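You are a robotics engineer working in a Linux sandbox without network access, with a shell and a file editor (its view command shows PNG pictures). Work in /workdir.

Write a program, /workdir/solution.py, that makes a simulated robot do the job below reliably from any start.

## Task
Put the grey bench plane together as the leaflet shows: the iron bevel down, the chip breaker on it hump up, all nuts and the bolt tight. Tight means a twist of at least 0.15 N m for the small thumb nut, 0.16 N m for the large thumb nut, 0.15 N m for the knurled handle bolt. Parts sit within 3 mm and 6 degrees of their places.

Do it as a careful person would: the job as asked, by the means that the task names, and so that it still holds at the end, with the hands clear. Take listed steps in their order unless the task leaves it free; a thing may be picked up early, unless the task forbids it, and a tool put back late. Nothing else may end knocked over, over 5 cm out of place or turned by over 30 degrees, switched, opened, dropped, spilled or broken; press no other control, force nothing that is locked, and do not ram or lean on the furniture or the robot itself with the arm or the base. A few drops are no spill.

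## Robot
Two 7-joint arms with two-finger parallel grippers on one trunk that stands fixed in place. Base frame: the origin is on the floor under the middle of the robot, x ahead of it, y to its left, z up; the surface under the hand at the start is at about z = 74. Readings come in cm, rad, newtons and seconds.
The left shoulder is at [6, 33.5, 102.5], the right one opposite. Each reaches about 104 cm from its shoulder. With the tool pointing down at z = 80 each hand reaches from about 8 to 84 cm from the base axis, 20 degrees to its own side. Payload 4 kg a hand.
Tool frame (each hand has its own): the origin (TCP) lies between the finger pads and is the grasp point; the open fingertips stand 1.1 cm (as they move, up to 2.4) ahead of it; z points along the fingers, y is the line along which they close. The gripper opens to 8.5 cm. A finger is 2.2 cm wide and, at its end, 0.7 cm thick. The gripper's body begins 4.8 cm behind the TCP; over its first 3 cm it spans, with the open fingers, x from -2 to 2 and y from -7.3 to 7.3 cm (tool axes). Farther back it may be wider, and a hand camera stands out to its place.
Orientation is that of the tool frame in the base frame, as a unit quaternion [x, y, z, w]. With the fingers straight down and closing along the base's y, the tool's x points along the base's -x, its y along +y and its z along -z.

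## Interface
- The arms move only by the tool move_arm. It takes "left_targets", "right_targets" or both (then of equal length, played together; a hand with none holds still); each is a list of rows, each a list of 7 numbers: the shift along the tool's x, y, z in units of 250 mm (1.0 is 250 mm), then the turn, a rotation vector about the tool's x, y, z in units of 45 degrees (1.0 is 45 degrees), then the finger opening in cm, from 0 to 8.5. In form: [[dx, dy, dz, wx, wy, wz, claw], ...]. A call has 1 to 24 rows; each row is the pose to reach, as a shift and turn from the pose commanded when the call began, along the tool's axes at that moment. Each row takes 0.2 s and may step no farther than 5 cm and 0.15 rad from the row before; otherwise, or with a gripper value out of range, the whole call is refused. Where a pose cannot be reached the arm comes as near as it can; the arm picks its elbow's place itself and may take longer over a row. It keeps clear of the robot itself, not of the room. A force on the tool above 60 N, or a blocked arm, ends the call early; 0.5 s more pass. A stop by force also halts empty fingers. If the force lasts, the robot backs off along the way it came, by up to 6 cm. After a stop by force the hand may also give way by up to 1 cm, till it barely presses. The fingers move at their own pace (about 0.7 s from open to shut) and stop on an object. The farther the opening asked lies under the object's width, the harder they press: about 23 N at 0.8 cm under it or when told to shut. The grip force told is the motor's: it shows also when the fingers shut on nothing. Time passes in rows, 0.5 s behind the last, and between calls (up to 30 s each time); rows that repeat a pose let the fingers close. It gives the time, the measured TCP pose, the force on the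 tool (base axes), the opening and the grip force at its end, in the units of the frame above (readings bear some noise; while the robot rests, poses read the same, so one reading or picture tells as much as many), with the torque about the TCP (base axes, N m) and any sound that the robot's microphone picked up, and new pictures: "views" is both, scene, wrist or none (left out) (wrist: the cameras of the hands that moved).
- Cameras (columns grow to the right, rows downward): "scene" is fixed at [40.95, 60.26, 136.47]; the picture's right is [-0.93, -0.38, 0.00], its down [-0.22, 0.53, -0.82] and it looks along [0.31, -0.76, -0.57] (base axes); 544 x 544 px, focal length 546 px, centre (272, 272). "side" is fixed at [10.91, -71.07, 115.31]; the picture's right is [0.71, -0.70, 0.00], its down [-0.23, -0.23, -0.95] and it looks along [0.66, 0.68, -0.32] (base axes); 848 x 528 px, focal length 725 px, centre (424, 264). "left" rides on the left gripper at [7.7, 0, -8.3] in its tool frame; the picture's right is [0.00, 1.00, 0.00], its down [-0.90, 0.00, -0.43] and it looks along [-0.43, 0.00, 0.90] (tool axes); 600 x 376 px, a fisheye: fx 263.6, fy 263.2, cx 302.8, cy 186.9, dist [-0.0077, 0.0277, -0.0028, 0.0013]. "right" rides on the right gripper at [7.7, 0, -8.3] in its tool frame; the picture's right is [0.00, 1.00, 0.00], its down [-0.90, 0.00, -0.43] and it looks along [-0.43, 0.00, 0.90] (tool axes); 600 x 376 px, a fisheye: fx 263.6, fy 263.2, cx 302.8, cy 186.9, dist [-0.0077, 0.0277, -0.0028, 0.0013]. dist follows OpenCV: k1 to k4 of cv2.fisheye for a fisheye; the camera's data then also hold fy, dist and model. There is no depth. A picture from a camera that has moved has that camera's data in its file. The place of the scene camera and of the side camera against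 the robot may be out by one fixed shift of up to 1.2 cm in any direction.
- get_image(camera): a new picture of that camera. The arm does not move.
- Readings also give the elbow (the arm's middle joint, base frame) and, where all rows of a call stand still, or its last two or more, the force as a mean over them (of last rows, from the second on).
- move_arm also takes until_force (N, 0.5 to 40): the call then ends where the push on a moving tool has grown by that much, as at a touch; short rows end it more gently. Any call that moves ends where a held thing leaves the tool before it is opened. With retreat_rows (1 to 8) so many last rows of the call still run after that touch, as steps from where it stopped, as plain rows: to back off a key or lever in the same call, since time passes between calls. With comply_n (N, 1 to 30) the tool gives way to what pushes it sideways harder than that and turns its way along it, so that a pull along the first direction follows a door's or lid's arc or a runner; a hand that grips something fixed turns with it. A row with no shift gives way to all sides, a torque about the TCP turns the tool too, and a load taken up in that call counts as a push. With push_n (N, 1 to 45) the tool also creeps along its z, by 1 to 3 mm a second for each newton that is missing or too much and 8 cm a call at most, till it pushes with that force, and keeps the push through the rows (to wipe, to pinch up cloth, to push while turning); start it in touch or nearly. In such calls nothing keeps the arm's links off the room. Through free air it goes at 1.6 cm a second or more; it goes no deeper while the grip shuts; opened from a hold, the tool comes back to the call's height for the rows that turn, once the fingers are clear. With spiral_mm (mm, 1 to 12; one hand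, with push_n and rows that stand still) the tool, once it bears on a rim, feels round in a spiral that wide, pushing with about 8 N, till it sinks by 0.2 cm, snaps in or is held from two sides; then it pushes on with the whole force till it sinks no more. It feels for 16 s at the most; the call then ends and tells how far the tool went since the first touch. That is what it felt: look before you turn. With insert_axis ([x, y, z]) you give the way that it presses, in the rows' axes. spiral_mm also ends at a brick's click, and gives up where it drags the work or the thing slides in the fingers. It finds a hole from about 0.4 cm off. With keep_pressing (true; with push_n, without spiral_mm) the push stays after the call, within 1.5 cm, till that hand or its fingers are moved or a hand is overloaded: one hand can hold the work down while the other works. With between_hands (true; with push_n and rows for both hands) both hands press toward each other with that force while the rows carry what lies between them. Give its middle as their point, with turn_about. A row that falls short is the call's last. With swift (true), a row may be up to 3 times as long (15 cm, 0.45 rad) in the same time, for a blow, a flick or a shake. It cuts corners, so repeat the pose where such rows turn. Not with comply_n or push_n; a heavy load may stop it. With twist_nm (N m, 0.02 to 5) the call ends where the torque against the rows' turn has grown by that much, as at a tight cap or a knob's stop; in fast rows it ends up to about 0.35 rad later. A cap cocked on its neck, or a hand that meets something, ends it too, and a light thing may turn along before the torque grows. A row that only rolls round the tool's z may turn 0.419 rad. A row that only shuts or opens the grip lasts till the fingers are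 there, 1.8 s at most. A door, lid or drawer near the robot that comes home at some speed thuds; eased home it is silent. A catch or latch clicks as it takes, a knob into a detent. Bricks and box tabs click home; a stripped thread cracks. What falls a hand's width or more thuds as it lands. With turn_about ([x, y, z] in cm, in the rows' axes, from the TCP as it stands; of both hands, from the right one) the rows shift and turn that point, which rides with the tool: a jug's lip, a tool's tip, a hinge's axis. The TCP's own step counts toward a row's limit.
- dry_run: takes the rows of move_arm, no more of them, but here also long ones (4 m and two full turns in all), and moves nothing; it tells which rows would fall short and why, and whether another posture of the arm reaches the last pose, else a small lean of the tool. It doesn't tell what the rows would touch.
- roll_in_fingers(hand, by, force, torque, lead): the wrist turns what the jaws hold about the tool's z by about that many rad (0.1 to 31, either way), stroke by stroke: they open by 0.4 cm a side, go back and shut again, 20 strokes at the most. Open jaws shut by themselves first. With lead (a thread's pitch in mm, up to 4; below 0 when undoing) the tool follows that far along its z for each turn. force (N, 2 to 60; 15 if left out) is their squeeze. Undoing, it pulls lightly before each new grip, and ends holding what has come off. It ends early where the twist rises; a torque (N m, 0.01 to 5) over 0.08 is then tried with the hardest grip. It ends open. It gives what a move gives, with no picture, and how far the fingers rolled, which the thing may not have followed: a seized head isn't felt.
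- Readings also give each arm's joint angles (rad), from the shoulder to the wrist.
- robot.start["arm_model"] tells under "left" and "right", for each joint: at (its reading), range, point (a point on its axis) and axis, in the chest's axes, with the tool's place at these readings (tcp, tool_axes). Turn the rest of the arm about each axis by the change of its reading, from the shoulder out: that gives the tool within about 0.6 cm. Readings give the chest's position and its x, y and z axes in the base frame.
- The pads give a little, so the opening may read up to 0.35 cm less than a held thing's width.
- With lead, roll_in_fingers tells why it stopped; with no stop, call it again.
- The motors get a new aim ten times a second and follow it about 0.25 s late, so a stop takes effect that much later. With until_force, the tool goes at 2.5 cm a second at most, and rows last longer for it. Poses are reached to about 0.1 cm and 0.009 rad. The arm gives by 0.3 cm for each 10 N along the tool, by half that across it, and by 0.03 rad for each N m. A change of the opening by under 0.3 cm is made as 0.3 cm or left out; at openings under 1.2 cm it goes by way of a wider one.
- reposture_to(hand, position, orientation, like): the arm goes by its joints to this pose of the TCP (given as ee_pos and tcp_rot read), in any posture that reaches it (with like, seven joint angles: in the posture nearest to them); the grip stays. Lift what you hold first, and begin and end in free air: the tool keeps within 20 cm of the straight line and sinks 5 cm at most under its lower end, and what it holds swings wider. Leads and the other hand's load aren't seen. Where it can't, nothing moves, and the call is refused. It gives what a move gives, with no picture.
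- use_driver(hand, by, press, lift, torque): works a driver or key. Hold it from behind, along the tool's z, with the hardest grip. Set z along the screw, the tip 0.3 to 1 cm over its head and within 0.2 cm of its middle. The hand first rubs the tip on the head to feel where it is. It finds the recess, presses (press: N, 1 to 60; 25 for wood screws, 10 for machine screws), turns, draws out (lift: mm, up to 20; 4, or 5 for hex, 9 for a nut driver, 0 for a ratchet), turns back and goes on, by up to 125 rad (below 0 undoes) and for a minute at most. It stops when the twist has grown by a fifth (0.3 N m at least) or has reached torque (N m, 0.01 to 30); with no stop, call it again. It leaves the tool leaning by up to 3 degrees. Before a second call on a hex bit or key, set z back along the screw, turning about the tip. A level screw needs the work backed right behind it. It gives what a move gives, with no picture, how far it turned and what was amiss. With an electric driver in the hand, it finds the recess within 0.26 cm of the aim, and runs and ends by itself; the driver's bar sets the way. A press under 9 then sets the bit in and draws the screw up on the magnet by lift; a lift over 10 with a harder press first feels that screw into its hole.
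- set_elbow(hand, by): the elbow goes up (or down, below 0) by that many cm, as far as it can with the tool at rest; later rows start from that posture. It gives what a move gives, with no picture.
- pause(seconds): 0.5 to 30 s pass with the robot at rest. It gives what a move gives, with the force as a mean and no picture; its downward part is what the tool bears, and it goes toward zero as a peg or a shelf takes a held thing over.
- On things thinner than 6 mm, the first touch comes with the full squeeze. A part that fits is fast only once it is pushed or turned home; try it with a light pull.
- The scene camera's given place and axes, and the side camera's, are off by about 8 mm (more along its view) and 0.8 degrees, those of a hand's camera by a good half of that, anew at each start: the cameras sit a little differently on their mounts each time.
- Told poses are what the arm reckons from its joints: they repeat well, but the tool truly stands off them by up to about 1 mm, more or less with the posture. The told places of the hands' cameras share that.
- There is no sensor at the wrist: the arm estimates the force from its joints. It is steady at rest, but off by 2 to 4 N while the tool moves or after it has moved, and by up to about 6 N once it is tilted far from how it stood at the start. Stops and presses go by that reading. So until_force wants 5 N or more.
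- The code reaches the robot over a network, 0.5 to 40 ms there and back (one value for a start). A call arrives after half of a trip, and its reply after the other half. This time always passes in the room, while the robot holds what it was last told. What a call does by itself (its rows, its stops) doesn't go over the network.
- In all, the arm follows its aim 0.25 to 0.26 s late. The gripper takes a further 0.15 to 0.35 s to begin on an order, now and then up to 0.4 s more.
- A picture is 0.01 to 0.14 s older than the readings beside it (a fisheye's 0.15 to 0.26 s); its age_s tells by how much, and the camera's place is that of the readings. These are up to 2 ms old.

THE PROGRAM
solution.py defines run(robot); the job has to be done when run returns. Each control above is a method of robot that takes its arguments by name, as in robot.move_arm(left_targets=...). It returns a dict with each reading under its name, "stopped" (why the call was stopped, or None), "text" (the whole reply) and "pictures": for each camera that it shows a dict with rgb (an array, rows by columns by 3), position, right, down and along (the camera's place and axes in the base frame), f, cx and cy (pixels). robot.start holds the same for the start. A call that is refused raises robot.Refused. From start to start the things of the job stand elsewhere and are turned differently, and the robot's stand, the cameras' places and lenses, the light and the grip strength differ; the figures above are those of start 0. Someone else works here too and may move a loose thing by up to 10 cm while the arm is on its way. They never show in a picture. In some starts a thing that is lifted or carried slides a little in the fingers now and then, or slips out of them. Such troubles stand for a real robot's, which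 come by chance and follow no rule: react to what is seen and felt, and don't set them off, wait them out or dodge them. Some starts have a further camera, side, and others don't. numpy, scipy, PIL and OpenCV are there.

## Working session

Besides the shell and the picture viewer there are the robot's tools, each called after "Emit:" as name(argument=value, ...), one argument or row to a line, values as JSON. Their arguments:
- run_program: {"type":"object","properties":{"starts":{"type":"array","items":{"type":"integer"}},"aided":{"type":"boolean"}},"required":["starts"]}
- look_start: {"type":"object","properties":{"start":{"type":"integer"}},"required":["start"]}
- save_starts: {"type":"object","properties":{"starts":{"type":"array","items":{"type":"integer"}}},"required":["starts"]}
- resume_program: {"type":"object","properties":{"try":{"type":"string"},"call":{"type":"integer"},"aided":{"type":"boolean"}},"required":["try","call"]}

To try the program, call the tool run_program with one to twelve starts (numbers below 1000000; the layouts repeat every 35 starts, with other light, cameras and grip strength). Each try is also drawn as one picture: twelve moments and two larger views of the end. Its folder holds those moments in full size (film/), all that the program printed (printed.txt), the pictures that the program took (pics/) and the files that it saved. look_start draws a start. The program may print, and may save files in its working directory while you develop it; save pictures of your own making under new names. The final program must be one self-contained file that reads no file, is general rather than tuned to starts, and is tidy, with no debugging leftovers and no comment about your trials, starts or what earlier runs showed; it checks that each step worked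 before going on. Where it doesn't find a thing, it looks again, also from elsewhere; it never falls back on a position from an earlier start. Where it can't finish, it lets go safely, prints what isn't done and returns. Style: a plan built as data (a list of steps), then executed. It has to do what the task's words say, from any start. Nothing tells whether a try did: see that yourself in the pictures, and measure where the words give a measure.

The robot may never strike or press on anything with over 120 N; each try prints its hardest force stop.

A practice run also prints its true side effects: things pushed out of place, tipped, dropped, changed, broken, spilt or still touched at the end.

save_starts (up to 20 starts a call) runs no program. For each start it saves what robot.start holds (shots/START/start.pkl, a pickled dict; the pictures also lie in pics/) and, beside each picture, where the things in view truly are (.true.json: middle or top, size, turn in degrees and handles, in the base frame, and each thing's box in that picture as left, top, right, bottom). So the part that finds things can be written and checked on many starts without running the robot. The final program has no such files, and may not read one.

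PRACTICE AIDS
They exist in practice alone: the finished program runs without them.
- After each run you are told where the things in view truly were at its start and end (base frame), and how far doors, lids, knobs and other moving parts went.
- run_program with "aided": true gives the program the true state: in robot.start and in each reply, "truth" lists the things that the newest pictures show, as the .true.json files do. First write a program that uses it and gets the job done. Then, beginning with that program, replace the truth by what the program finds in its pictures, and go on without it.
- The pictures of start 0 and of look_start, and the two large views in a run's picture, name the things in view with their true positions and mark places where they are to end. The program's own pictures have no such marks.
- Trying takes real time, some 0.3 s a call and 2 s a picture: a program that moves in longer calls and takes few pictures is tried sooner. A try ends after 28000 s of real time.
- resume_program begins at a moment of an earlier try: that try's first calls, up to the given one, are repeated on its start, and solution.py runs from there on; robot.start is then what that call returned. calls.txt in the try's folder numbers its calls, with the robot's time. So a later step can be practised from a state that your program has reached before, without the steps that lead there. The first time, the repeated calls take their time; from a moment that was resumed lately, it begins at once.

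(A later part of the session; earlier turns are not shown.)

```bash
cd /workdir && cat src/f_search.py
```

```text
# ------------------------------------------------------------ finding things

WORKSPACE = (24, -60), (100, 54)


def lattice(low, high, cell):
    """Points that fill a box, indexed by z, x and y."""
    z, x, y = np.mgrid[low[2]:high[2]:cell, low[0]:high[0]:cell, low[1]:high[1]:cell]
    return np.stack([x, y, z], -1)


def tones(view):
    """Per pixel, on a log scale: red over green, green over blue, and lightness."""
    red, green, blue = np.moveaxis(np.log(view.image + 4), 2, 0)
    return np.stack([red - green, green - blue, green], 2)


def learn_wood(views):
    """Note the bench's colour as one camera sees it: the usual colour in front of the robot."""
    ahead = lattice((45, -35, BENCH), (80, 30, BENCH + 1), 1)
    seen = []
    for view in views:
        pixels = view.project(ahead)
        seen.append(sample(tones(view), pixels)[view.shows(pixels)])
    views[0].mount.wood = np.median(np.concatenate(seen), 0)


def colours(view):
    """Per pixel: how far it is grey, brass, brown, or anything other than the bench."""
    if view.colours is None:
        red, yellow, light = np.moveaxis(tones(view) - view.mount.wood, 2, 0)
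        brown = ramp(red - 0.45 * yellow, 0.09, 0.18) * ramp(light, -0.05, -0.3)
        grey = ramp(-red - yellow, 0.15, 0.35) * ramp(yellow, -0.02, -0.12)
        brass = ramp(yellow - 1.8 * red, 0.13, 0.27) * (1 - grey * ramp(light, 0.3, 0.1))
        other = np.maximum.reduce([grey, brass, brown, ramp(light, -0.8, -1.2)])
        view.colours = cv2.morphologyEx(np.float32(np.stack([grey, brass, brown, other], 2)),
                                        cv2.MORPH_CLOSE, np.ones((3, 3)))
    return view.colours


def clearest(views, part, count=5):
    """The nearest of the views that show most of a part."""
    def clarity(view):
        shown = view.shows(view.project(apply(part.pose, part.shape.skin[::3])))
        return shown.mean() / norm(view.pose[:3, 3] - part.middle)
    return sorted(views, key=clarity)[-count:]


def colour_match(views, part, known):
    """How well a part's silhouettes agree with the patches of its colour, up to 1."""
    wrong, total = 0, 1
    for view in views:
        rim = int(np.clip(0.8 * view.lens["f"] / norm(view.pose[:3, 3] - part.middle), 2, 20))
        inside = view.silhouette(part)
        counted = cv2.dilate(inside, np.ones((2 * rim + 1,) * 2, np.uint8)) & view.usable
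        for other in known:
            if norm(other.middle - part.middle) < other.shape.radius + part.shape.radius + 3:
                counted &= ~view.silhouette(other, 1)
        classes, inside = colours(view)[counted > 0], inside[counted > 0] > 0
        own, other = classes[:, part.shape.colour], classes[:, OTHER]
        wrong += np.sum(1 - (0.4 * own + 0.6 * other)[inside]) + np.sum(own[~inside])
        total += min(inside.sum(), (~inside).sum())
    return (total - 1 - wrong) / total


def stand(part):
    """The block that the bolt stands in while it is loose and upright."""
    perched = part.shape is BOLT and not part.carrier and part.pose[2, 2] > 0.9
    return [Part(BLOCK, shift(*part.pose[:2, 3], BENCH))] if perched else []


def alike(kind, a, b):
    """Whether two poses of a kind are close enough to lead to the same fit."""
    change = inverse(a) @ b
    angle = np.arccos(np.clip(change[2, 2], -1, 1)) if kind.round else norm(rotvec_of(change))
    return angle < 0.5 and norm(apply(change, kind.middle) - kind.middle) < 1 + kind.radius / 4


def template(kind, stance):
    """Points on a part that lies in a stance, and points that fringe it when seen from above."""
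    chance, skin = np.random.default_rng(0), apply(stance, kind.skin)
    fringe = chance.choice(skin, 4000) + chance.normal(0, (1, 1, 0), (4000, 3))
    distance, nearest = cKDTree(skin[:, :2]).query(fringe[:, :2], 4)
    fringe[:, 2] = skin[nearest, 2].max(1)
    return chance.choice(skin, 100), fringe[np.abs(distance[:, 0] - 0.8) < 0.3][:100]


class Scan:
    """What colour the views agree on, voxel by voxel, over a patch of the bench."""

    CELL = 0.4

    def __init__(self, views, low, high, height=19.0):
        self.views, self.low = views, np.array([*low, BENCH])
        self.grid = lattice(self.low, (*high, BENCH + height), self.CELL)
        weights = np.full(self.grid.shape[:3], 0.01)
        total = weights[..., None] * (np.arange(4) == OTHER)
        for view, (level, points) in itertools.product(views, enumerate(self.grid)):
            pixels = view.project(points)
            weight = view.shows(pixels) * np.abs(unit(view.pose[:3, 3] - points)[..., 2]) ** 3
            total[level] += sample(colours(view), pixels) * weight[..., None]
            weights[level] += weight
        self.colours = np.float32(np.moveaxis(total, 3, 0) / weights)
        covered = ndimage.uniform_filter(self.colours[OTHER, 0], 5)
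        self.broad = ndimage.grey_opening(covered, 27, mode="nearest") > 0.5
        self.top = self.bench_top()

    def bench_top(self):
        """The rectangle round the largest stretch of wood."""
        labels = ndimage.label(ndimage.binary_opening(self.colours[OTHER, 0] < 0.3, None, 2))[0]
        cells = np.argwhere(labels == np.bincount(labels[labels > 0], minlength=1).argmax())
        corners = cv2.boxPoints(cv2.minAreaRect(np.float32(cells[:, ::-1])))
        return cv2.fillConvexPoly(np.zeros_like(labels), np.int32(np.rint(corners)), 1) > 0

    def cells(self, points):
        return np.rint((points - self.low) / self.CELL).astype(int)[..., [2, 0, 1]]

    def footprint(self, part):
        mask = np.zeros(self.colours.shape[2:], np.uint8)
        for slab in part.shape.slabs:
            cells = self.cells(apply(part.pose, slab))[:, :0:-1].astype(np.int32)
            cv2.fillConvexPoly(mask, cv2.convexHull(cells), 1)
        return ndimage.maximum_filter(mask, 3) > 0

    def field(self, kind, known):
        """A kind's colour over the bench, less that of known parts and of far broader things."""
        spoken_for = np.any([
            ndimage.maximum_filter(self.broad & ndimage.minimum_filter(self.top, 15), 5),
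            ~ndimage.maximum_filter(self.top, 3), *map(self.footprint, known)], 0)
        return (0.8 * self.colours[kind.colour] ** 2 + 0.2 * self.colours[OTHER] ** 2) * ~spoken_for

    def guesses(self, kind, field, count=60):
        """The likeliest poses of a kind that rests on the bench or on its stand, best first."""
        border = int(2 * kind.radius / self.CELL) + 6
        padded, (rows, columns) = np.pad(field, border), field.shape[1:]

        def mean_at(points):
            cells = self.cells(points) + border
            return sum(padded[z, x:x + rows, y:y + columns] for z, x, y in cells) / len(cells)

        found, chosen = [], []
        for stance in kind.stances:
            inside, fringe = template(kind, stance)
            yaws = 1 if kind.round and abs(stance[2, 2]) > 0.99 else int(8 + 4 * kind.radius)
            for yaw in np.linspace(0, 2 * np.pi, yaws, False):
                pose = shift(*self.low) @ turn(Z * yaw)
                score = mean_at(apply(pose, inside)) - 1.3 * mean_at(apply(pose, fringe))
                peaks = np.argwhere((score == ndimage.maximum_filter(score, 9)) & (score > 0.1))
                found += [(score[x, y], shift(x * self.CELL, y * self.CELL) @ pose @ stance)
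                          for x, y in peaks[np.argsort(-score[tuple(peaks.T)])[:4 + 16 // yaws]]]
        for _, pose in sorted(found, key=lambda entry: -entry[0]):
            if len(chosen) < count and not any(alike(kind, pose, other) for other in chosen):
                chosen.append(pose)
        return chosen

    def propped(self, kind, field, pose):
        """A guess lifted and tilted into the colour, for a part that leans on something."""
        chance, limit = np.random.default_rng(0), np.array(field.shape) - 1
        skin = chance.choice(kind.skin, 200)

        def merit(trial):
            points = apply(trial, skin)
            inside = field[tuple(np.clip(self.cells(points), 0, limit).T)]
            return np.mean(inside * (points[:, 2] > BENCH - 0.2))

        for scale in np.geomspace(1, 0.15, 15):
            steps = chance.normal(0, scale * np.repeat([0.6, 0.2], 3), (30, 6))
            middle = apply(pose, kind.middle)
            pose = max([pose, *(shift(*s[:3]) @ about(middle, s[3:]) @ pose for s in steps)],
                       key=merit)
        return pose

    def find(self, part, known):
        """Set a lost part to its best match among the things not yet known, if there is one."""
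        kind, last, near = part.shape, part.pose, part.middle

        def likeness(pose):
            part.pose = pose
            match = colour_match(clearest(self.views, part), part, known + stand(part))
            return match - 0.003 * norm((part.middle - near)[:2])

        def fitted(pose, spread, handicap=0.0):
            part.pose = pose
            views, others = clearest(self.views, part), known + stand(part)
            fit(views, [part], {part: (shift(*part.middle), spread)}, [6, 3, 2, 1.5], others)
            support = edge_support(views, part, others)
            return support + likeness(part.pose) - handicap, support, part.pose

        field = self.field(kind, [other for other in known if part not in other.lineage()
                                  and other.shape is not BLOCK and other.shape.colour == kind.colour])
        guesses = self.guesses(kind, field)
        guesses[3:] = sorted(guesses[3:], key=likeness, reverse=True)
        fits = [fitted(guess, RESTING) for guess in guesses[:10]]
        fits += [fitted(self.propped(kind, field, guess), LOOSE, 0.12) for guess in guesses[:5]]
        self.fits = fits  # DEV
        merit, support, pose = max(fits, key=lambda entry: entry[0], default=(0, 0, last))
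        for jolt in np.random.default_rng(0).normal(0, np.repeat([0.3, 0.5], 3), (60, 6)):
            if merit > 0.5 and support < 0.7:
                jolted = shift(*jolt[:3]) @ about(apply(pose, kind.middle), jolt[3:]) @ pose
                merit, support, pose = max((merit, support, pose), fitted(jolted, LOOSE, 0.12),
                                           key=lambda entry: entry[0])
        print(f"   find {merit:.2f} {support:.2f}", dev_pose(pose))  # DEV
        part.lost = support < 0.45 or merit < 0.8
        part.pose = last if part.lost else pose


def fit_mounts(views, parts, reaches):
    """Fit the cameras' mounts together with some parts on the bench."""
    freedom = {view.mount: (None, CAMERA) for view in views}
    freedom.update({part: (shift(*part.middle), NEARBY) for part in parts})
    fit(views, parts, freedom, reaches)
    print("   mounts", edge_support(views, parts[0]), *[dev_pose(m.pose) for m in list(freedom)[:2]])  # DEV


def find_body(views, body):
    """Find the plane's body in views whose mounts are not yet known."""
    def likeness(pose):
        body.pose = pose
        return colour_match(clearest(views, body), body, [])

    scan = Scan(views, *WORKSPACE, height=8)
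    upright = [pose for pose in scan.guesses(BODY, scan.field(BODY, [])) if pose[2, 2] > 0.9]
    for body.pose in sorted(upright, key=likeness, reverse=True)[:8]:
        fit_mounts(views, [body], [12, 8, 8, 5, 5, 3, 2.5])
        if edge_support(views, body) > 0.55:
            return True
        for view in views:
            view.mount.pose = np.eye(4)
    return False


class Ground:
    """What stands on the bench besides the parts, and where the bench is not bare."""

    BOARD, LEAFLET = 0.9, 27.0

    def __init__(self, scan, parts):
        ours = np.any([np.zeros_like(scan.broad), *map(scan.footprint, parts)], 0)
        top = ndimage.minimum_filter(scan.top, 7, mode="constant")
        apart = top & (ndimage.distance_transform_edt(~ours) * scan.CELL > 1)
        levels = scan.grid[..., 2] - BENCH
        heights = np.max(np.cumprod(scan.colours[OTHER] > 0.75, 0) * levels, 0) * apart
        heights[ndimage.maximum_filter(scan.broad, 7)] = 0
        spouts = np.max((scan.colours[BRASS] > 0.7) * levels, 0) * apart
        bulky = ndimage.minimum_filter(heights, 7) > 5
        leaflet = scan.broad & top
        depth = ndimage.maximum_filter1d(np.cumsum(leaflet, 0), 17, 1) * scan.CELL
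        heights = np.maximum.reduce([
            heights, spouts * ndimage.maximum_filter(bulky, 61),
            leaflet * np.minimum(1 + 2.8 * depth, self.LEAFLET),
            self.BOARD * self.boards(scan, apart),
            *(self.BOARD * scan.footprint(Part(RACK, part.pose @ shift(part.shape.middle[0])))
              for part in parts if part.shape in (IRON, BREAKER, CAP))])
        solid = np.arange(0, self.LEAFLET, scan.CELL)[:, None, None] < heights
        cells = np.argwhere(solid & ~ndimage.binary_erosion(solid))
        cells = cells[(cells[:, 0] > 0) & (cells.sum(1) % 2 == 0)]
        self.points = cells[:, [1, 2, 0]] * scan.CELL + scan.low
        self.taken = scan.grid[0][~top | (heights > 0)][:, :2]
        self.heights = heights * top - ~top  # DEV

    @staticmethod
    def boards(scan, region):
        """Where outlines other than the seams between planks give wooden boards away."""
        total, weights = 0, 0.05
        for view in scan.views:
            smooth = cv2.GaussianBlur(tones(view), (0, 0), 0.8) * np.float32([3, 3, 1])
            edges = norm(cv2.morphologyEx(smooth, cv2.MORPH_GRADIENT, np.ones((3, 3))), axis=2)
            pixels = view.project(scan.grid[1])
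            weight = view.shows(pixels) * unit(view.pose[:3, 3] - scan.grid[1])[..., 2] ** 3
            total += weight * sample(cv2.dilate(edges, np.ones((3, 3))), pixels).clip(0, 0.25)
            weights += weight
        edges = total / weights
        grain = ndimage.percentile_filter(edges, 25, (1, 91))
        outlines = region & (edges > np.maximum(0.175, 0.1 + 0.6 * grain))
        return ndimage.binary_opening(ndimage.grey_closing(outlines, 9), np.ones((7, 7))) & region
```

```bash
cd /workdir && cat src/g_bench.py
```

```text
# ---------------------------------------------------------------- planning

SIGHT_LINE = np.linspace((7.7, 0, -8.3), (2.4, 0, -1), 10)


@dataclass
class Stage:
    """Where a part changes holds: on the bench, or in the air if a taker is named."""

    pose: np.ndarray
    taker: Arm = None
    grasp: Grasp = None
    twin: np.ndarray = None


def rate(arm, grasp, tool, obstacles):
    """How well an arm gets its tool to a pose for a grasp, from 0 to 1."""
    if lowest(tool, grasp.width) + grasp.overhang < BENCH - 0.1:
        return 0.0
    ease = min(arm.ease(tool), arm.ease(tool @ shift(z=-6)))
    if ease <= 0:
        return 0.0
    tool = tool @ shift(z=-1.7 * grasp.overhang)
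    room = min(clearance(tool, grasp.width, obstacles.data), *(
        clearance(tool @ shift(z=-back), grasp.opening, obstacles.data) for back in (0, 2.5, 5, 10)))
    sight = obstacles.query(apply(tool, SIGHT_LINE))[0].min()
    comfort = 0.88 + 0.03 * room - 0.02 * abs(arm.posture(tool)[6])
    return np.sqrt(ease) * ramp(room, 0.1, 0.6) * ramp(sight, -0.3, 1.5) * comfort


class Planner:
    """What is known of the things on the bench, and the ways that it leaves the arms."""

    CARRY = BENCH + 3.8  # clears whatever is too low to have been mapped
    BERTH = 2.2
    BOWS = (0, 0.1, -0.1, 0.2, -0.2, 0.35, -0.35)
    MEETING = shift(54, 0, 99)

    def __init__(self, robot, kinds):
        self.arms = [Arm(robot, "right"), Arm(robot, "left")]
        self.parts = {name: Part(kind, np.eye(4), lost=True) for name, kind in kinds.items()}
        self.body = self.parts["body"]
        self.fixtures, self.taken = np.empty((0, 3)), np.empty((0, 2))

    def known(self):
        found = [part for part in self.parts.values() if not part.lost]
        return found + [block for part in found for block in stand(part)]

    def other(self, arm):
        return self.arms[1 - self.arms.index(arm)]

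    def obstacles(self, without=None):
        return np.concatenate([self.fixtures, *(
            part.points for part in self.known() if without not in part.lineage())])

    def obstacles_near(self, pose, without):
        points = self.obstacles(without)
        return cKDTree(points[norm(points - pose[:3, 3], axis=1) < 35])

    def headroom(self, arm):
        """A function that gives the least height of a pose at which hand and load are clear."""
        def cells(points):
            return tuple(np.clip(np.rint(2 * points[:, :2]).astype(int) + (0, 160), 0, 319).T)

        other, relief = self.other(arm), np.full((320, 320), self.CARRY - self.BERTH)
        points = np.r_[self.obstacles(arm.load), hand_points(other.pose, other.gap)]
        np.maximum.at(relief, cells(points), points[:, 2])
        dome = self.BERTH ** 2 - np.sum(np.mgrid[-2:2.1:0.5, -2:2.1:0.5] ** 2, 0)
        relief = ndimage.grey_dilation(relief, footprint=dome > 0, structure=np.sqrt(dome.clip(0)))
        carried = hand_points(np.eye(4), max(arm.gap, arm.claw))
        if arm.load:
            carried = np.r_[carried, apply(arm.load.place, arm.load.shape.skin)]

        def least_height(pose):
            height = 0
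            for _ in range(2):
                trial = arm.raised(pose, height)
                placed = apply(trial, carried)
                height = max(height, trial[2, 3] + np.max(relief[cells(placed)] - placed[:, 2]))
            return min(height, 125)

        return least_height

    def path(self, arm, goal):
        """Poses from over the hand to over a goal; a load goes low, and round things if it can."""
        course, least_height = arm.course(goal), self.headroom(arm)

        def lifted(poses, lead):
            heights = ndimage.maximum_filter1d(list(map(least_height, poses)), 2 * lead + 1)
            return list(map(arm.raised, poses, heights))

        def risk(poses):
            middles = np.array([apply(pose @ arm.load.place, arm.load.shape.middle) for pose in poses])
            room = clutter.query(middles[:, :2])[0] - arm.load.shape.radius / 2
            exposure = middles[:, 2] - BENCH + 12 * ramp(room, 5, 0)
            return norm(np.diff(middles[:, :2], axis=0), axis=1) @ exposure[1:]

        if not arm.load:
            return lifted(course, 4)
        clutter = cKDTree(np.r_[self.taken, self.obstacles(arm.load)[:, :2]])
        across, low = np.cross(Z, (goal - arm.aim)[:3, 3]), min(goal[2, 3], arm.aim[2, 3])
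        return min((lifted([shift(*across * bow * share + Z * (low - pose[2, 3])) @ pose
                            for pose, share in arch(course)], 1)
                    for bow in self.BOWS[:None if norm(across) > 15 else 1]), key=risk)

    def best_hold(self, arm, grasp, part, pose, obstacles=None):
        """The merit of a grasp for a part at a pose, and the twin of the pose that earns it."""
        obstacles = obstacles or self.obstacles_near(pose, part)
        twins = pose @ np.array(part.shape.twins)
        merits = [rate(arm, grasp, twin @ grasp.tool, obstacles) for twin in twins]
        return max(merits), twins[np.argmax(merits)]

    def best_twin(self, arm, grasp, part, pose):
        merit, twin = self.best_hold(arm, grasp, part, pose)
        if not merit:
            raise Trouble("there is no room for the hand")
        return twin

    def holds(self, part):
        """The pairs of arm and grasp that can hold a part, with the one that does so now."""
        return [*itertools.product(self.arms, part.shape.grasps),
                *((arm, arm.grasp) for arm in self.arms if arm.load is part)]

    def merits(self, part, pose, fitting=False, obstacles=None):
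        """The merit of each hold for a part at a pose, or for fitting it there."""
        obstacles, merits = obstacles or self.obstacles_near(pose, part), {}
        for hold in self.holds(part):
            worth = hold[1].fitting if fitting else 1
            merits[hold] = worth and worth * self.best_hold(*hold, part, pose, obstacles)[0]
        return merits

    def first_holds(self, part):
        """The merit of each hold with which a part can leave the place where it is."""
        if part.carrier in self.arms:
            return {(part.carrier, part.carrier.grasp): 1}
        return self.merits(part, part.pose)

    def free_places(self, part, rest, yaws=range(0, 360, 60)):
        """Roomy places near both arms: the best for each yaw, or a few where the yaw is all one."""
        points = self.obstacles(part)
        clutter = cKDTree(np.r_[self.taken, points[:, :2]])
        tall = cKDTree(points[points[:, 2] > BENCH + 9, :2])
        spots = lattice((36, -33, BENCH), (76, 34, BENCH + 1), 1.5).reshape(-1, 3)
        stretch = np.max([norm((spots - arm.shoulder)[:, :2], axis=1) for arm in self.arms], 0)
        cost = 0.04 * stretch + 0.4 * (stretch - 66).clip(0)
        cost += ramp(tall.query(spots[:, :2])[0], 9, 6)
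        skin = part.shape.skin[::len(part.shape.skin) // int(15 * part.shape.radius) + 1]
        on_end = part.shape.round and abs(rest[2, 2]) > 0.99
        for yaw in yaws[:3] if on_end else yaws:
            pose = turn(Z * yaw * DEG) @ rest
            room = clutter.query(spots[:, None, :2] + apply(pose, skin)[:, :2])[0].min(1)
            best = np.argmax(room.clip(0, 4) - cost - 100 * (room < 1))
            if room[best] >= 1:
                yield shift(*spots[best]) @ pose
            cost += 1.5 * on_end * (norm(spots - spots[best], axis=1) < 5)

    def changes_on_bench(self, part):
        """The ways from one hold to another by putting the part down in between."""
        for rest in part.shape.rests:
            for pose in self.free_places(part, rest):
                holds = [entry for entry in self.merits(part, pose).items() if entry[1]]
                for (first, a), (second, b) in itertools.permutations(holds, 2):
                    yield first, second, (0.5 if rest[2, 2] > 0.99 else 0.3) * a * b, Stage(pose)

    def changes_in_air(self, part):
        """The ways from one hold to another by passing the part from hand to hand."""
        kind, (right, left) = part.shape, self.arms
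        obstacles = self.obstacles_near(self.MEETING, part)
        choices = [[grasp for arm, grasp in self.holds(part) if arm is side] for side in self.arms]
        for a, b, twin in itertools.product(*choices, kind.twins[::3]):
            tool_a, tool_b = a.tool, twin @ b.tool
            facing = tool_a[:3, 2] - tool_b[:3, 2]
            room = norm(facing) > 1.2 and min(
                clearance(tool_a, gap_a, hand_points(tool_b, gap_b)) for gap_a, gap_b in
                [(a.width, b.width), (a.width, b.opening), (a.opening, b.width)])
            if room > 0.2:
                level = turn(swing(unit(facing), Y)) @ shift(*-kind.middle)
                pose = max((self.MEETING @ turn(Y * k * 30 * DEG) @ level for k in range(12)),
                           key=lambda pose: min(right.ease(pose @ tool_a), left.ease(pose @ tool_b)))
                merit = 0.25 * ramp(room, 0, 0.6) * rate(right, a, pose @ tool_a, obstacles) * rate(
                    left, b, pose @ tool_b, obstacles)
                yield (right, a), (left, b), merit, Stage(pose, left, b, twin)
                yield (left, b), (right, a), merit, Stage(pose @ twin, right, a, inverse(twin))

    def route(self, part, goal):
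        """The arm and grasp that start a part on its way to a goal, and its next stage if any."""
        start, value = self.first_holds(part), self.merits(part, goal, fitting=True)
        ideal, stages = max(start.values()) * max(value.values()), {}
        if not (part.carrier or any(value.values())):
            raise Trouble("no hand can get to its place")

        def worth(hold):
            return start[hold] * value[hold]

        if max(map(worth, start)) < 0.3 * ideal:
            changes = [*self.changes_on_bench(part), *self.changes_in_air(part)]
            for first, second, merit, stage in changes * 3:
                if merit * value[second] > value[first] and second[1] in part.shape.grasps:
                    value[first], stages[first] = merit * value[second], stage
        best = max(start, key=worth)
        print(f"   route {best[0].hand} g{[*part.shape.grasps, best[1]].index(best[1])} {start[best]:.2f}*{value[best]:.2f} of {ideal:.2f}", best in stages and (dev_pose(stages[best].pose), bool(stages[best].taker)))  # DEV
        return (*best, stages.get(best)) if worth(best) else None

    def openings(self, part):
        """The shifts along the bench that would leave a part more room, the best ones first."""
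        obstacles, points = self.obstacles_near(part.pose, part), part.points[::3]
        clutter = cKDTree(np.r_[self.taken, obstacles.data[:, :2]])
        least, found = min(0.5, obstacles.query(points)[0].min()) - 0.15, []

        def room(way):
            gaps = clutter.query((points + way)[:, :2])[0].clip(0, 5)
            return gaps.min() + gaps.mean() - 0.1 * norm(way)

        for angle in np.arange(0, 360, 15) * DEG:
            ways = np.outer(np.arange(0.5, 14, 0.5), (np.cos(angle), np.sin(angle), 0))
            free = itertools.takewhile(
                lambda way: obstacles.query(points + way)[0].min() > least, ways)
            found.append(max([0 * X, *free], key=room))
        return sorted((way for way in found if norm(way) > 1), key=room, reverse=True)

    def pushes(self, part, way):
        """The merit, arm and starting pose of each way to push a part with the fingers shut."""
        obstacles, points = self.obstacles_near(part.pose, part), part.points
        heading = np.arctan2(way[1], way[0])
        for yaw, lean_x, lean_y in itertools.product(range(4), (0, -0.4, 0.4), (0, -0.5, 0.5)):
            tool = pointing_down(*points.mean(0), heading + yaw * np.pi / 2)
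            tool = tool @ turn([lean_x, lean_y, 0]) @ shift(z=-fingertip(0))
            tool = shift(z=max(BENCH + 0.1, points[:, 2].min()) - lowest(tool, 0)) @ tool
            while clearance(tool, 0, points) < 0.4:
                tool = shift(*-0.3 * unit(way)) @ tool
            for arm in self.arms:
                merit = min(rate(arm, SHUT, shift(*way * share) @ tool, obstacles)
                            for share in np.linspace(0, 1, 2 + int(norm(way) / 2)))
                yield merit * np.cos(lean_x) * np.cos(lean_y), arm, tool


# ---------------------------------------------------------------- handling

FINE, COARSE = [6, 3, 2, 1.5], [18, 12, 8, 5, 3, 2, 1.5]


class Handler(Planner):
    """Finds the parts and carries them about."""

    # Where the left arm looks at the bench from: x, y, yaw and tilt. The right one mirrors it.
    STATIONS = [(40, 35, 70, 0), (62, 32, 10, 20), (62, 8, -20, 20),
                (56, 8, -100, 0), (40, 12, -30, 0), (50, -5, 50, 0)]
    STANDOFF = shift(z=-4.5)
    SLIDES = [np.eye(4), *(shift(z=0.3) @ turn((X * roll + Y * pitch) * DEG)
                           for pitch in (0, 15, -15, 30, -30) for roll in (0, 8, -8, 16, -16))]

    def travel(self, arm, goal, alone=True):
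        """Go up, across and down; an arm that falls short tries again from a better posture."""
        if alone:
            self.park(self.other(arm))
        for attempt in range(3):
            first, *middle, last = self.path(arm, goal)
            corners = [arm.aim, *[first] * 2 * bool(first[2, 3] > arm.aim[2, 3] + 0.1), *middle,
                       *[last] * 2 * bool(last[2, 3] > goal[2, 3] + 0.1), goal]
            if arm.follow([row for a, b in zip(corners, corners[1:])
                           for row in between(a, b, 3.2 if arm.load else 4.5)]):
                return
            dev_say(arm, "SHORT " + dev_pose(inverse(goal) @ arm.pose) + str(arm.joints) + str(arm.posture(arm.pose)))  # DEV
            if arm.stopped:
                raise Trouble("the hand met something on its way")
            if attempt:
                arm.line(arm.raised(arm.aim, max(self.headroom(arm)(arm.aim) + 8, 100)))
                arm.reposture(arm.raised(goal, max(self.headroom(arm)(goal) + 8, 100)))
            arm.lift_elbow()
        raise Trouble("the arm does not get there")

    def park(self, arm):
        if not arm.is_at(arm.home, 3, 0.3):
            self.travel(arm, arm.home, alone=False)

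    def hover_at(self, arm, pose):
        """Go to a pose, or as far above it as it takes to stay clear."""
        self.park(self.other(arm))
        pose = arm.raised(pose, self.headroom(arm)(pose))
        if not arm.is_at(pose, 0.5, 0.05):
            self.travel(arm, pose)

    def look_from(self, arm, pose):
        self.hover_at(arm, pose)
        return arm.look()

    def look_round(self, arm, point):
        """Views of a point on the bench from three sides."""
        x, y = (point - arm.shoulder)[:2]
        centre = point[:2] - 4 * unit(np.array([x, y]))
        return [self.look_from(arm, pointing_down(*centre, z, np.arctan2(y, x) + yaw * DEG)
                               @ shift(abs(yaw) / 25)) for yaw, z in [(-90, 98), (0, 93), (90, 98)]]

    def sweep(self):
        """Views of the whole bench."""
        return [self.look_from(arm, pointing_down(x, y * arm.side, 104, yaw * DEG * arm.side)
                               @ turn(Y * tilt * DEG))
                for arm in self.arms for x, y, yaw, tilt in self.STATIONS]

    def survey(self):
        """Calibrate the hand cameras, find the parts and map what else is on the bench."""
        for arm in self.arms:
            if not arm.reposture(arm.home):
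                arm.line(arm.home)
        views = self.sweep()
        for arm in self.arms:
            learn_wood([view for view in views if view.arm is arm])
        if not find_body(views, self.body):
            raise Trouble("the plane's body is nowhere to be seen")
        for arm in self.arms[::-1]:
            views += self.look_round(arm, self.body.middle)
        fit_mounts(views, [self.body], [8, 5, 3, 2.5])
        if edge_support(views[-3:], self.body) < 0.5:
            raise Trouble("the plane's body is not where it was")
        self.body.lost = False
        scan = Scan(views, *WORKSPACE)
        for part in sorted(self.parts.values(), key=lambda part: -len(part.shape.skin)):
            if part.lost:
                iron = self.parts["iron"]
                part.pose = (iron if part.shape is BREAKER and not iron.lost else self.body).pose
                scan.find(part, self.known())
        plain = [part for part in self.known() if edge_support(views, part) > 0.7]
        fit_mounts(views, plain or [self.body], [4, 3, 2, 2, 1.5])
        ground = Ground(scan, self.known())
        blocks = [part.points for part in self.known() if part.shape is BLOCK]
        self.fixtures, self.taken = np.concatenate([ground.points, *blocks]), ground.taken

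    def search(self, part):
        """Look for a lost part round its last place, and then over the whole bench."""
        arm = min(self.arms, key=lambda arm: (not arm.load, norm(arm.shoulder - part.middle)))
        if not arm.load:
            arm.claw = WIDE
        last = np.clip(part.middle, (42, -45, 0), (85, 42, 200))
        views = self.look_round(arm, last)
        Scan(views, last[:2] - 22, last[:2] + 22).find(part, self.known())
        if part.lost:
            Scan(views + self.sweep(), *WORKSPACE).find(part, self.known())
        if part.lost:
            raise Trouble("it is nowhere to be seen")

    def locate(self, views, part):
        """Fit a loose part to close views of it."""
        frame = shift(*part.middle)
        trials = [(part.pose, frame, NEARBY, [8, 4, 2, 1.5]), (part.pose, frame, NEARBY, COARSE)]
        trials += [(shift(*part.middle[:2], BENCH) @ rest, frame, NEARBY, COARSE)
                   for rest in part.shape.rests if part.shape.round and abs(rest[2, 2]) > 0.99]
        trials += [(part.pose, frame, LOOSE, COARSE[1:])]
        support = best_fit(views, part, trials, self.known())
        dev_check("locate", part, support, views)  # DEV
        if support < 0.45:
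            part.pose, part.lost = trials[0][0], True
            raise Trouble("it is not where it was")

    def locate_load(self, view, carried=True):
        """Fit what a hand holds; once it has been carried, it may have slid in the fingers."""
        arm, part = view.arm, view.arm.load
        held, points, pinch = part.pose, part.points, arm.pose @ shift(z=fingertip(arm.gap) - 0.6)
        support = best_fit([view], part, [(held, pinch, GRIPPED, FINE)])
        moved = norm(part.points - points, axis=1).mean()
        if carried and (support < 0.55 or moved > 0.08 + 0.01 * part.shape.radius):
            print(f"   SLID? {support:.2f} {moved:.2f}")  # DEV
            support = best_fit([view], part, [
                (pinch @ slide @ inverse(pinch) @ held, pinch, SLID, reaches)
                for slide in self.SLIDES for reaches in (FINE, COARSE)])
        arm.grasp.tool = inverse(part.place)
        dev_check(f"load {moved:.2f} " + dev_pose(part.place @ arm.nominal.tool), part, support, [view])  # DEV
        return support

    def reach_in(self, arm, tool):
        """Bring the open fingers in from the standoff, feeling for anything in their way."""
        arm.line(tool @ self.STANDOFF)
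        for _ in range(3):
            if arm.line(tool, 0.5, until_force=8) or arm.is_at(tool, 0.25, 0.05):
                return
        dev_say(arm, "BLOCKED " + dev_pose(inverse(tool) @ arm.pose))  # DEV
        tips = [(0, side * (arm.gap / 2 + 0.6), fingertip(arm.gap) + 0.1) for side in (-1, 1)]
        self.fixtures = np.r_[self.fixtures, apply(arm.pose, tips)]
        arm.line(tool @ self.STANDOFF)
        raise Trouble("something is in the way of the fingers")

    def touch_down(self, arm, gap):
        """Feel for the bench, and stand so that the fingertips just meet it at an opening."""
        arm.slide(-0.8 * Z, 0.1, until_force=6)
        arm.slide((0.08 + lowest(arm.aim, arm.gap) - lowest(arm.aim, gap)) * Z, touching=True)

    def grab(self, arm, part, grasp):
        tool = part.pose @ grasp.tool
        lift = max(0, BENCH + 0.05 - lowest(tool, grasp.width))
        tool = shift(z=lift) @ tool
        self.reach_in(arm, tool)
        if lift > 0.3:
            self.touch_down(arm, grasp.width)
        arm.grip(0)
        dev_say(arm, "grab")  # DEV
        if not -0.35 < arm.gap - grasp.width < 0.45:
            arm.grip(grasp.opening)
            arm.line(tool @ self.STANDOFF)
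            raise Trouble("the fingers missed it")
        part.ride_on(arm)
        error, square = part.place @ grasp.tool, grasp.leaning(-grasp.lean).tool
        part.place = shift(*error[:3, 3] * (X + Z)) @ turn(rotvec_of(error) * Y) @ inverse(square)
        arm.load, arm.grasp = part, replace(grasp, tool=inverse(part.place))
        arm.nominal = grasp  # DEV

    def take(self, arm, part, grasp):
        """Pick a part up, unless the hand holds it already."""
        if arm.load is part:
            return
        arm.claw, views = grasp.opening, []
        part.pose = self.best_twin(arm, grasp, part, part.pose)
        views.append(self.look_from(arm, part.pose @ grasp.tool @ shift(0, 6, -11)))
        self.locate(views, part)
        part.pose = self.best_twin(arm, grasp, part, part.pose)
        self.travel(arm, part.pose @ grasp.tool @ self.STANDOFF)
        views.append(arm.look())
        self.locate(views, part)
        part.pose = self.best_twin(arm, grasp, part, part.pose)
        self.grab(arm, part, grasp)
        self.locate_load(arm.look(), carried=False)
        arm.slide(2 * Z, 1.0)

    def put_down(self, arm, pose):
        pose = self.best_twin(arm, arm.grasp, arm.load, pose)
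        self.travel(arm, shift(z=2) @ pose @ inverse(arm.load.place))
        self.locate_load(arm.look())
        tool = shift(z=-0.1) @ pose @ inverse(arm.load.place)
        if not arm.line(tool, 0.3, until_force=6) and not arm.is_at(tool, 0.3, 0.05):
            arm.line(tool, 0.3, until_force=8)
        dev_say(arm, "put down " + dev_pose(inverse(tool) @ arm.pose))  # DEV
        part = arm.load
        arm.let_go()
        part.pose = pose

    def hand_over(self, giver, stage):
        part, taker = giver.load, stage.taker
        self.travel(giver, stage.pose @ inverse(part.place))
        self.locate_load(giver.look())
        copied = Part(part.shape, part.pose @ stage.twin)
        taker.claw = stage.grasp.opening
        self.travel(taker, copied.pose @ stage.grasp.tool @ shift(z=-10), alone=False)
        self.grab(taker, copied, stage.grasp)
        part.carrier, part.place, taker.load = taker, copied.place, part
        giver.let_go(taker, back=10)
        self.locate_load(taker.look(), carried=False)

    def set_aside(self, part):
        """Put a part on the best free place: upright, or in another rest, or else as it is."""
        start, best = self.first_holds(part), (0, None, None)
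        as_it_is = shift(*-part.middle[:2], -part.points[:, 2].min()) @ part.pose
        for rest in [*part.shape.rests, as_it_is]:
            worth = 0.05 if rest is as_it_is else 1 if rest[2, 2] > 0.99 else 0.5
            for place in self.free_places(part, rest):
                merits = self.merits(part, place)
                best = max(best, *((worth * start[hold] * merits[hold], hold, place)
                                   for hold in start), key=lambda choice: choice[0])
        if not best[0]:
            raise Trouble("no hand can set aside what is in the way")
        (arm, grasp), place = best[1:]
        self.take(arm, part, grasp)
        self.put_down(arm, place)

    def shove(self, part):
        """Push a part that no hand can take out to where there is more room."""
        for way in self.openings(part):
            merit, arm, tool = max(self.pushes(part, way), key=lambda push: push[0])
            print("   shove", way, round(merit, 2), dev_pose(tool))  # DEV
            if merit > 0.05:
                arm.claw = 0
                self.travel(arm, tool @ self.STANDOFF)
                self.reach_in(arm, tool)
                if lowest(tool, 0) < BENCH + 0.3:
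                    self.touch_down(arm, 0)
                arm.slide(way, 0.5, until_force=10)
                dev_say(arm, "shoved " + dev_pose(arm.pose))  # DEV
                part.pose, part.lost = shift(*way) @ part.pose, True
                arm.line(shift(*-0.4 * unit(way)) @ arm.aim @ self.STANDOFF, 2.0)
                return
        part.lost = True
        raise Trouble("no hand can get at it")

    def make_room(self, part, pose):
        """Set aside loose parts that overhang a part at a pose or keep every hand from it."""
        points = apply(pose, part.shape.skin)
        gaps = {other: cKDTree(points).query(other.points)[0].min() for other in self.parts.values()
                if not (other.lost or other.carrier or other.shape.perch or other in (part, self.body))}
        for other in sorted(gaps, key=gaps.get):
            if gaps[other] < 6 and (other.hides(points, points.mean(0) + 100 * Z).any()
                                    or max(self.merits(part, pose).values()) < 0.05):
                with contextlib.suppress(Trouble):
                    self.set_aside(other)

    def fetch(self, part, goal):
        """Get a part into a hand that can put it at a goal, and return that arm."""
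        for arm in self.arms:
            if arm.load not in (part, None):
                self.set_aside(arm.load)
        for _ in range(7):
            if part.lost:
                self.search(part)
            if not part.carrier:
                self.make_room(part, part.pose)
                self.make_room(part, goal)
            route = self.route(part, goal)
            if not route:
                (self.set_aside if part.carrier else self.shove)(part)
                continue
            arm, grasp, stage = route
            self.take(arm, part, grasp)
            if not stage:
                return arm
            if stage.taker:
                self.hand_over(arm, stage)
            else:
                self.put_down(arm, stage.pose)
        raise Trouble("no hand got the right hold on it")
```

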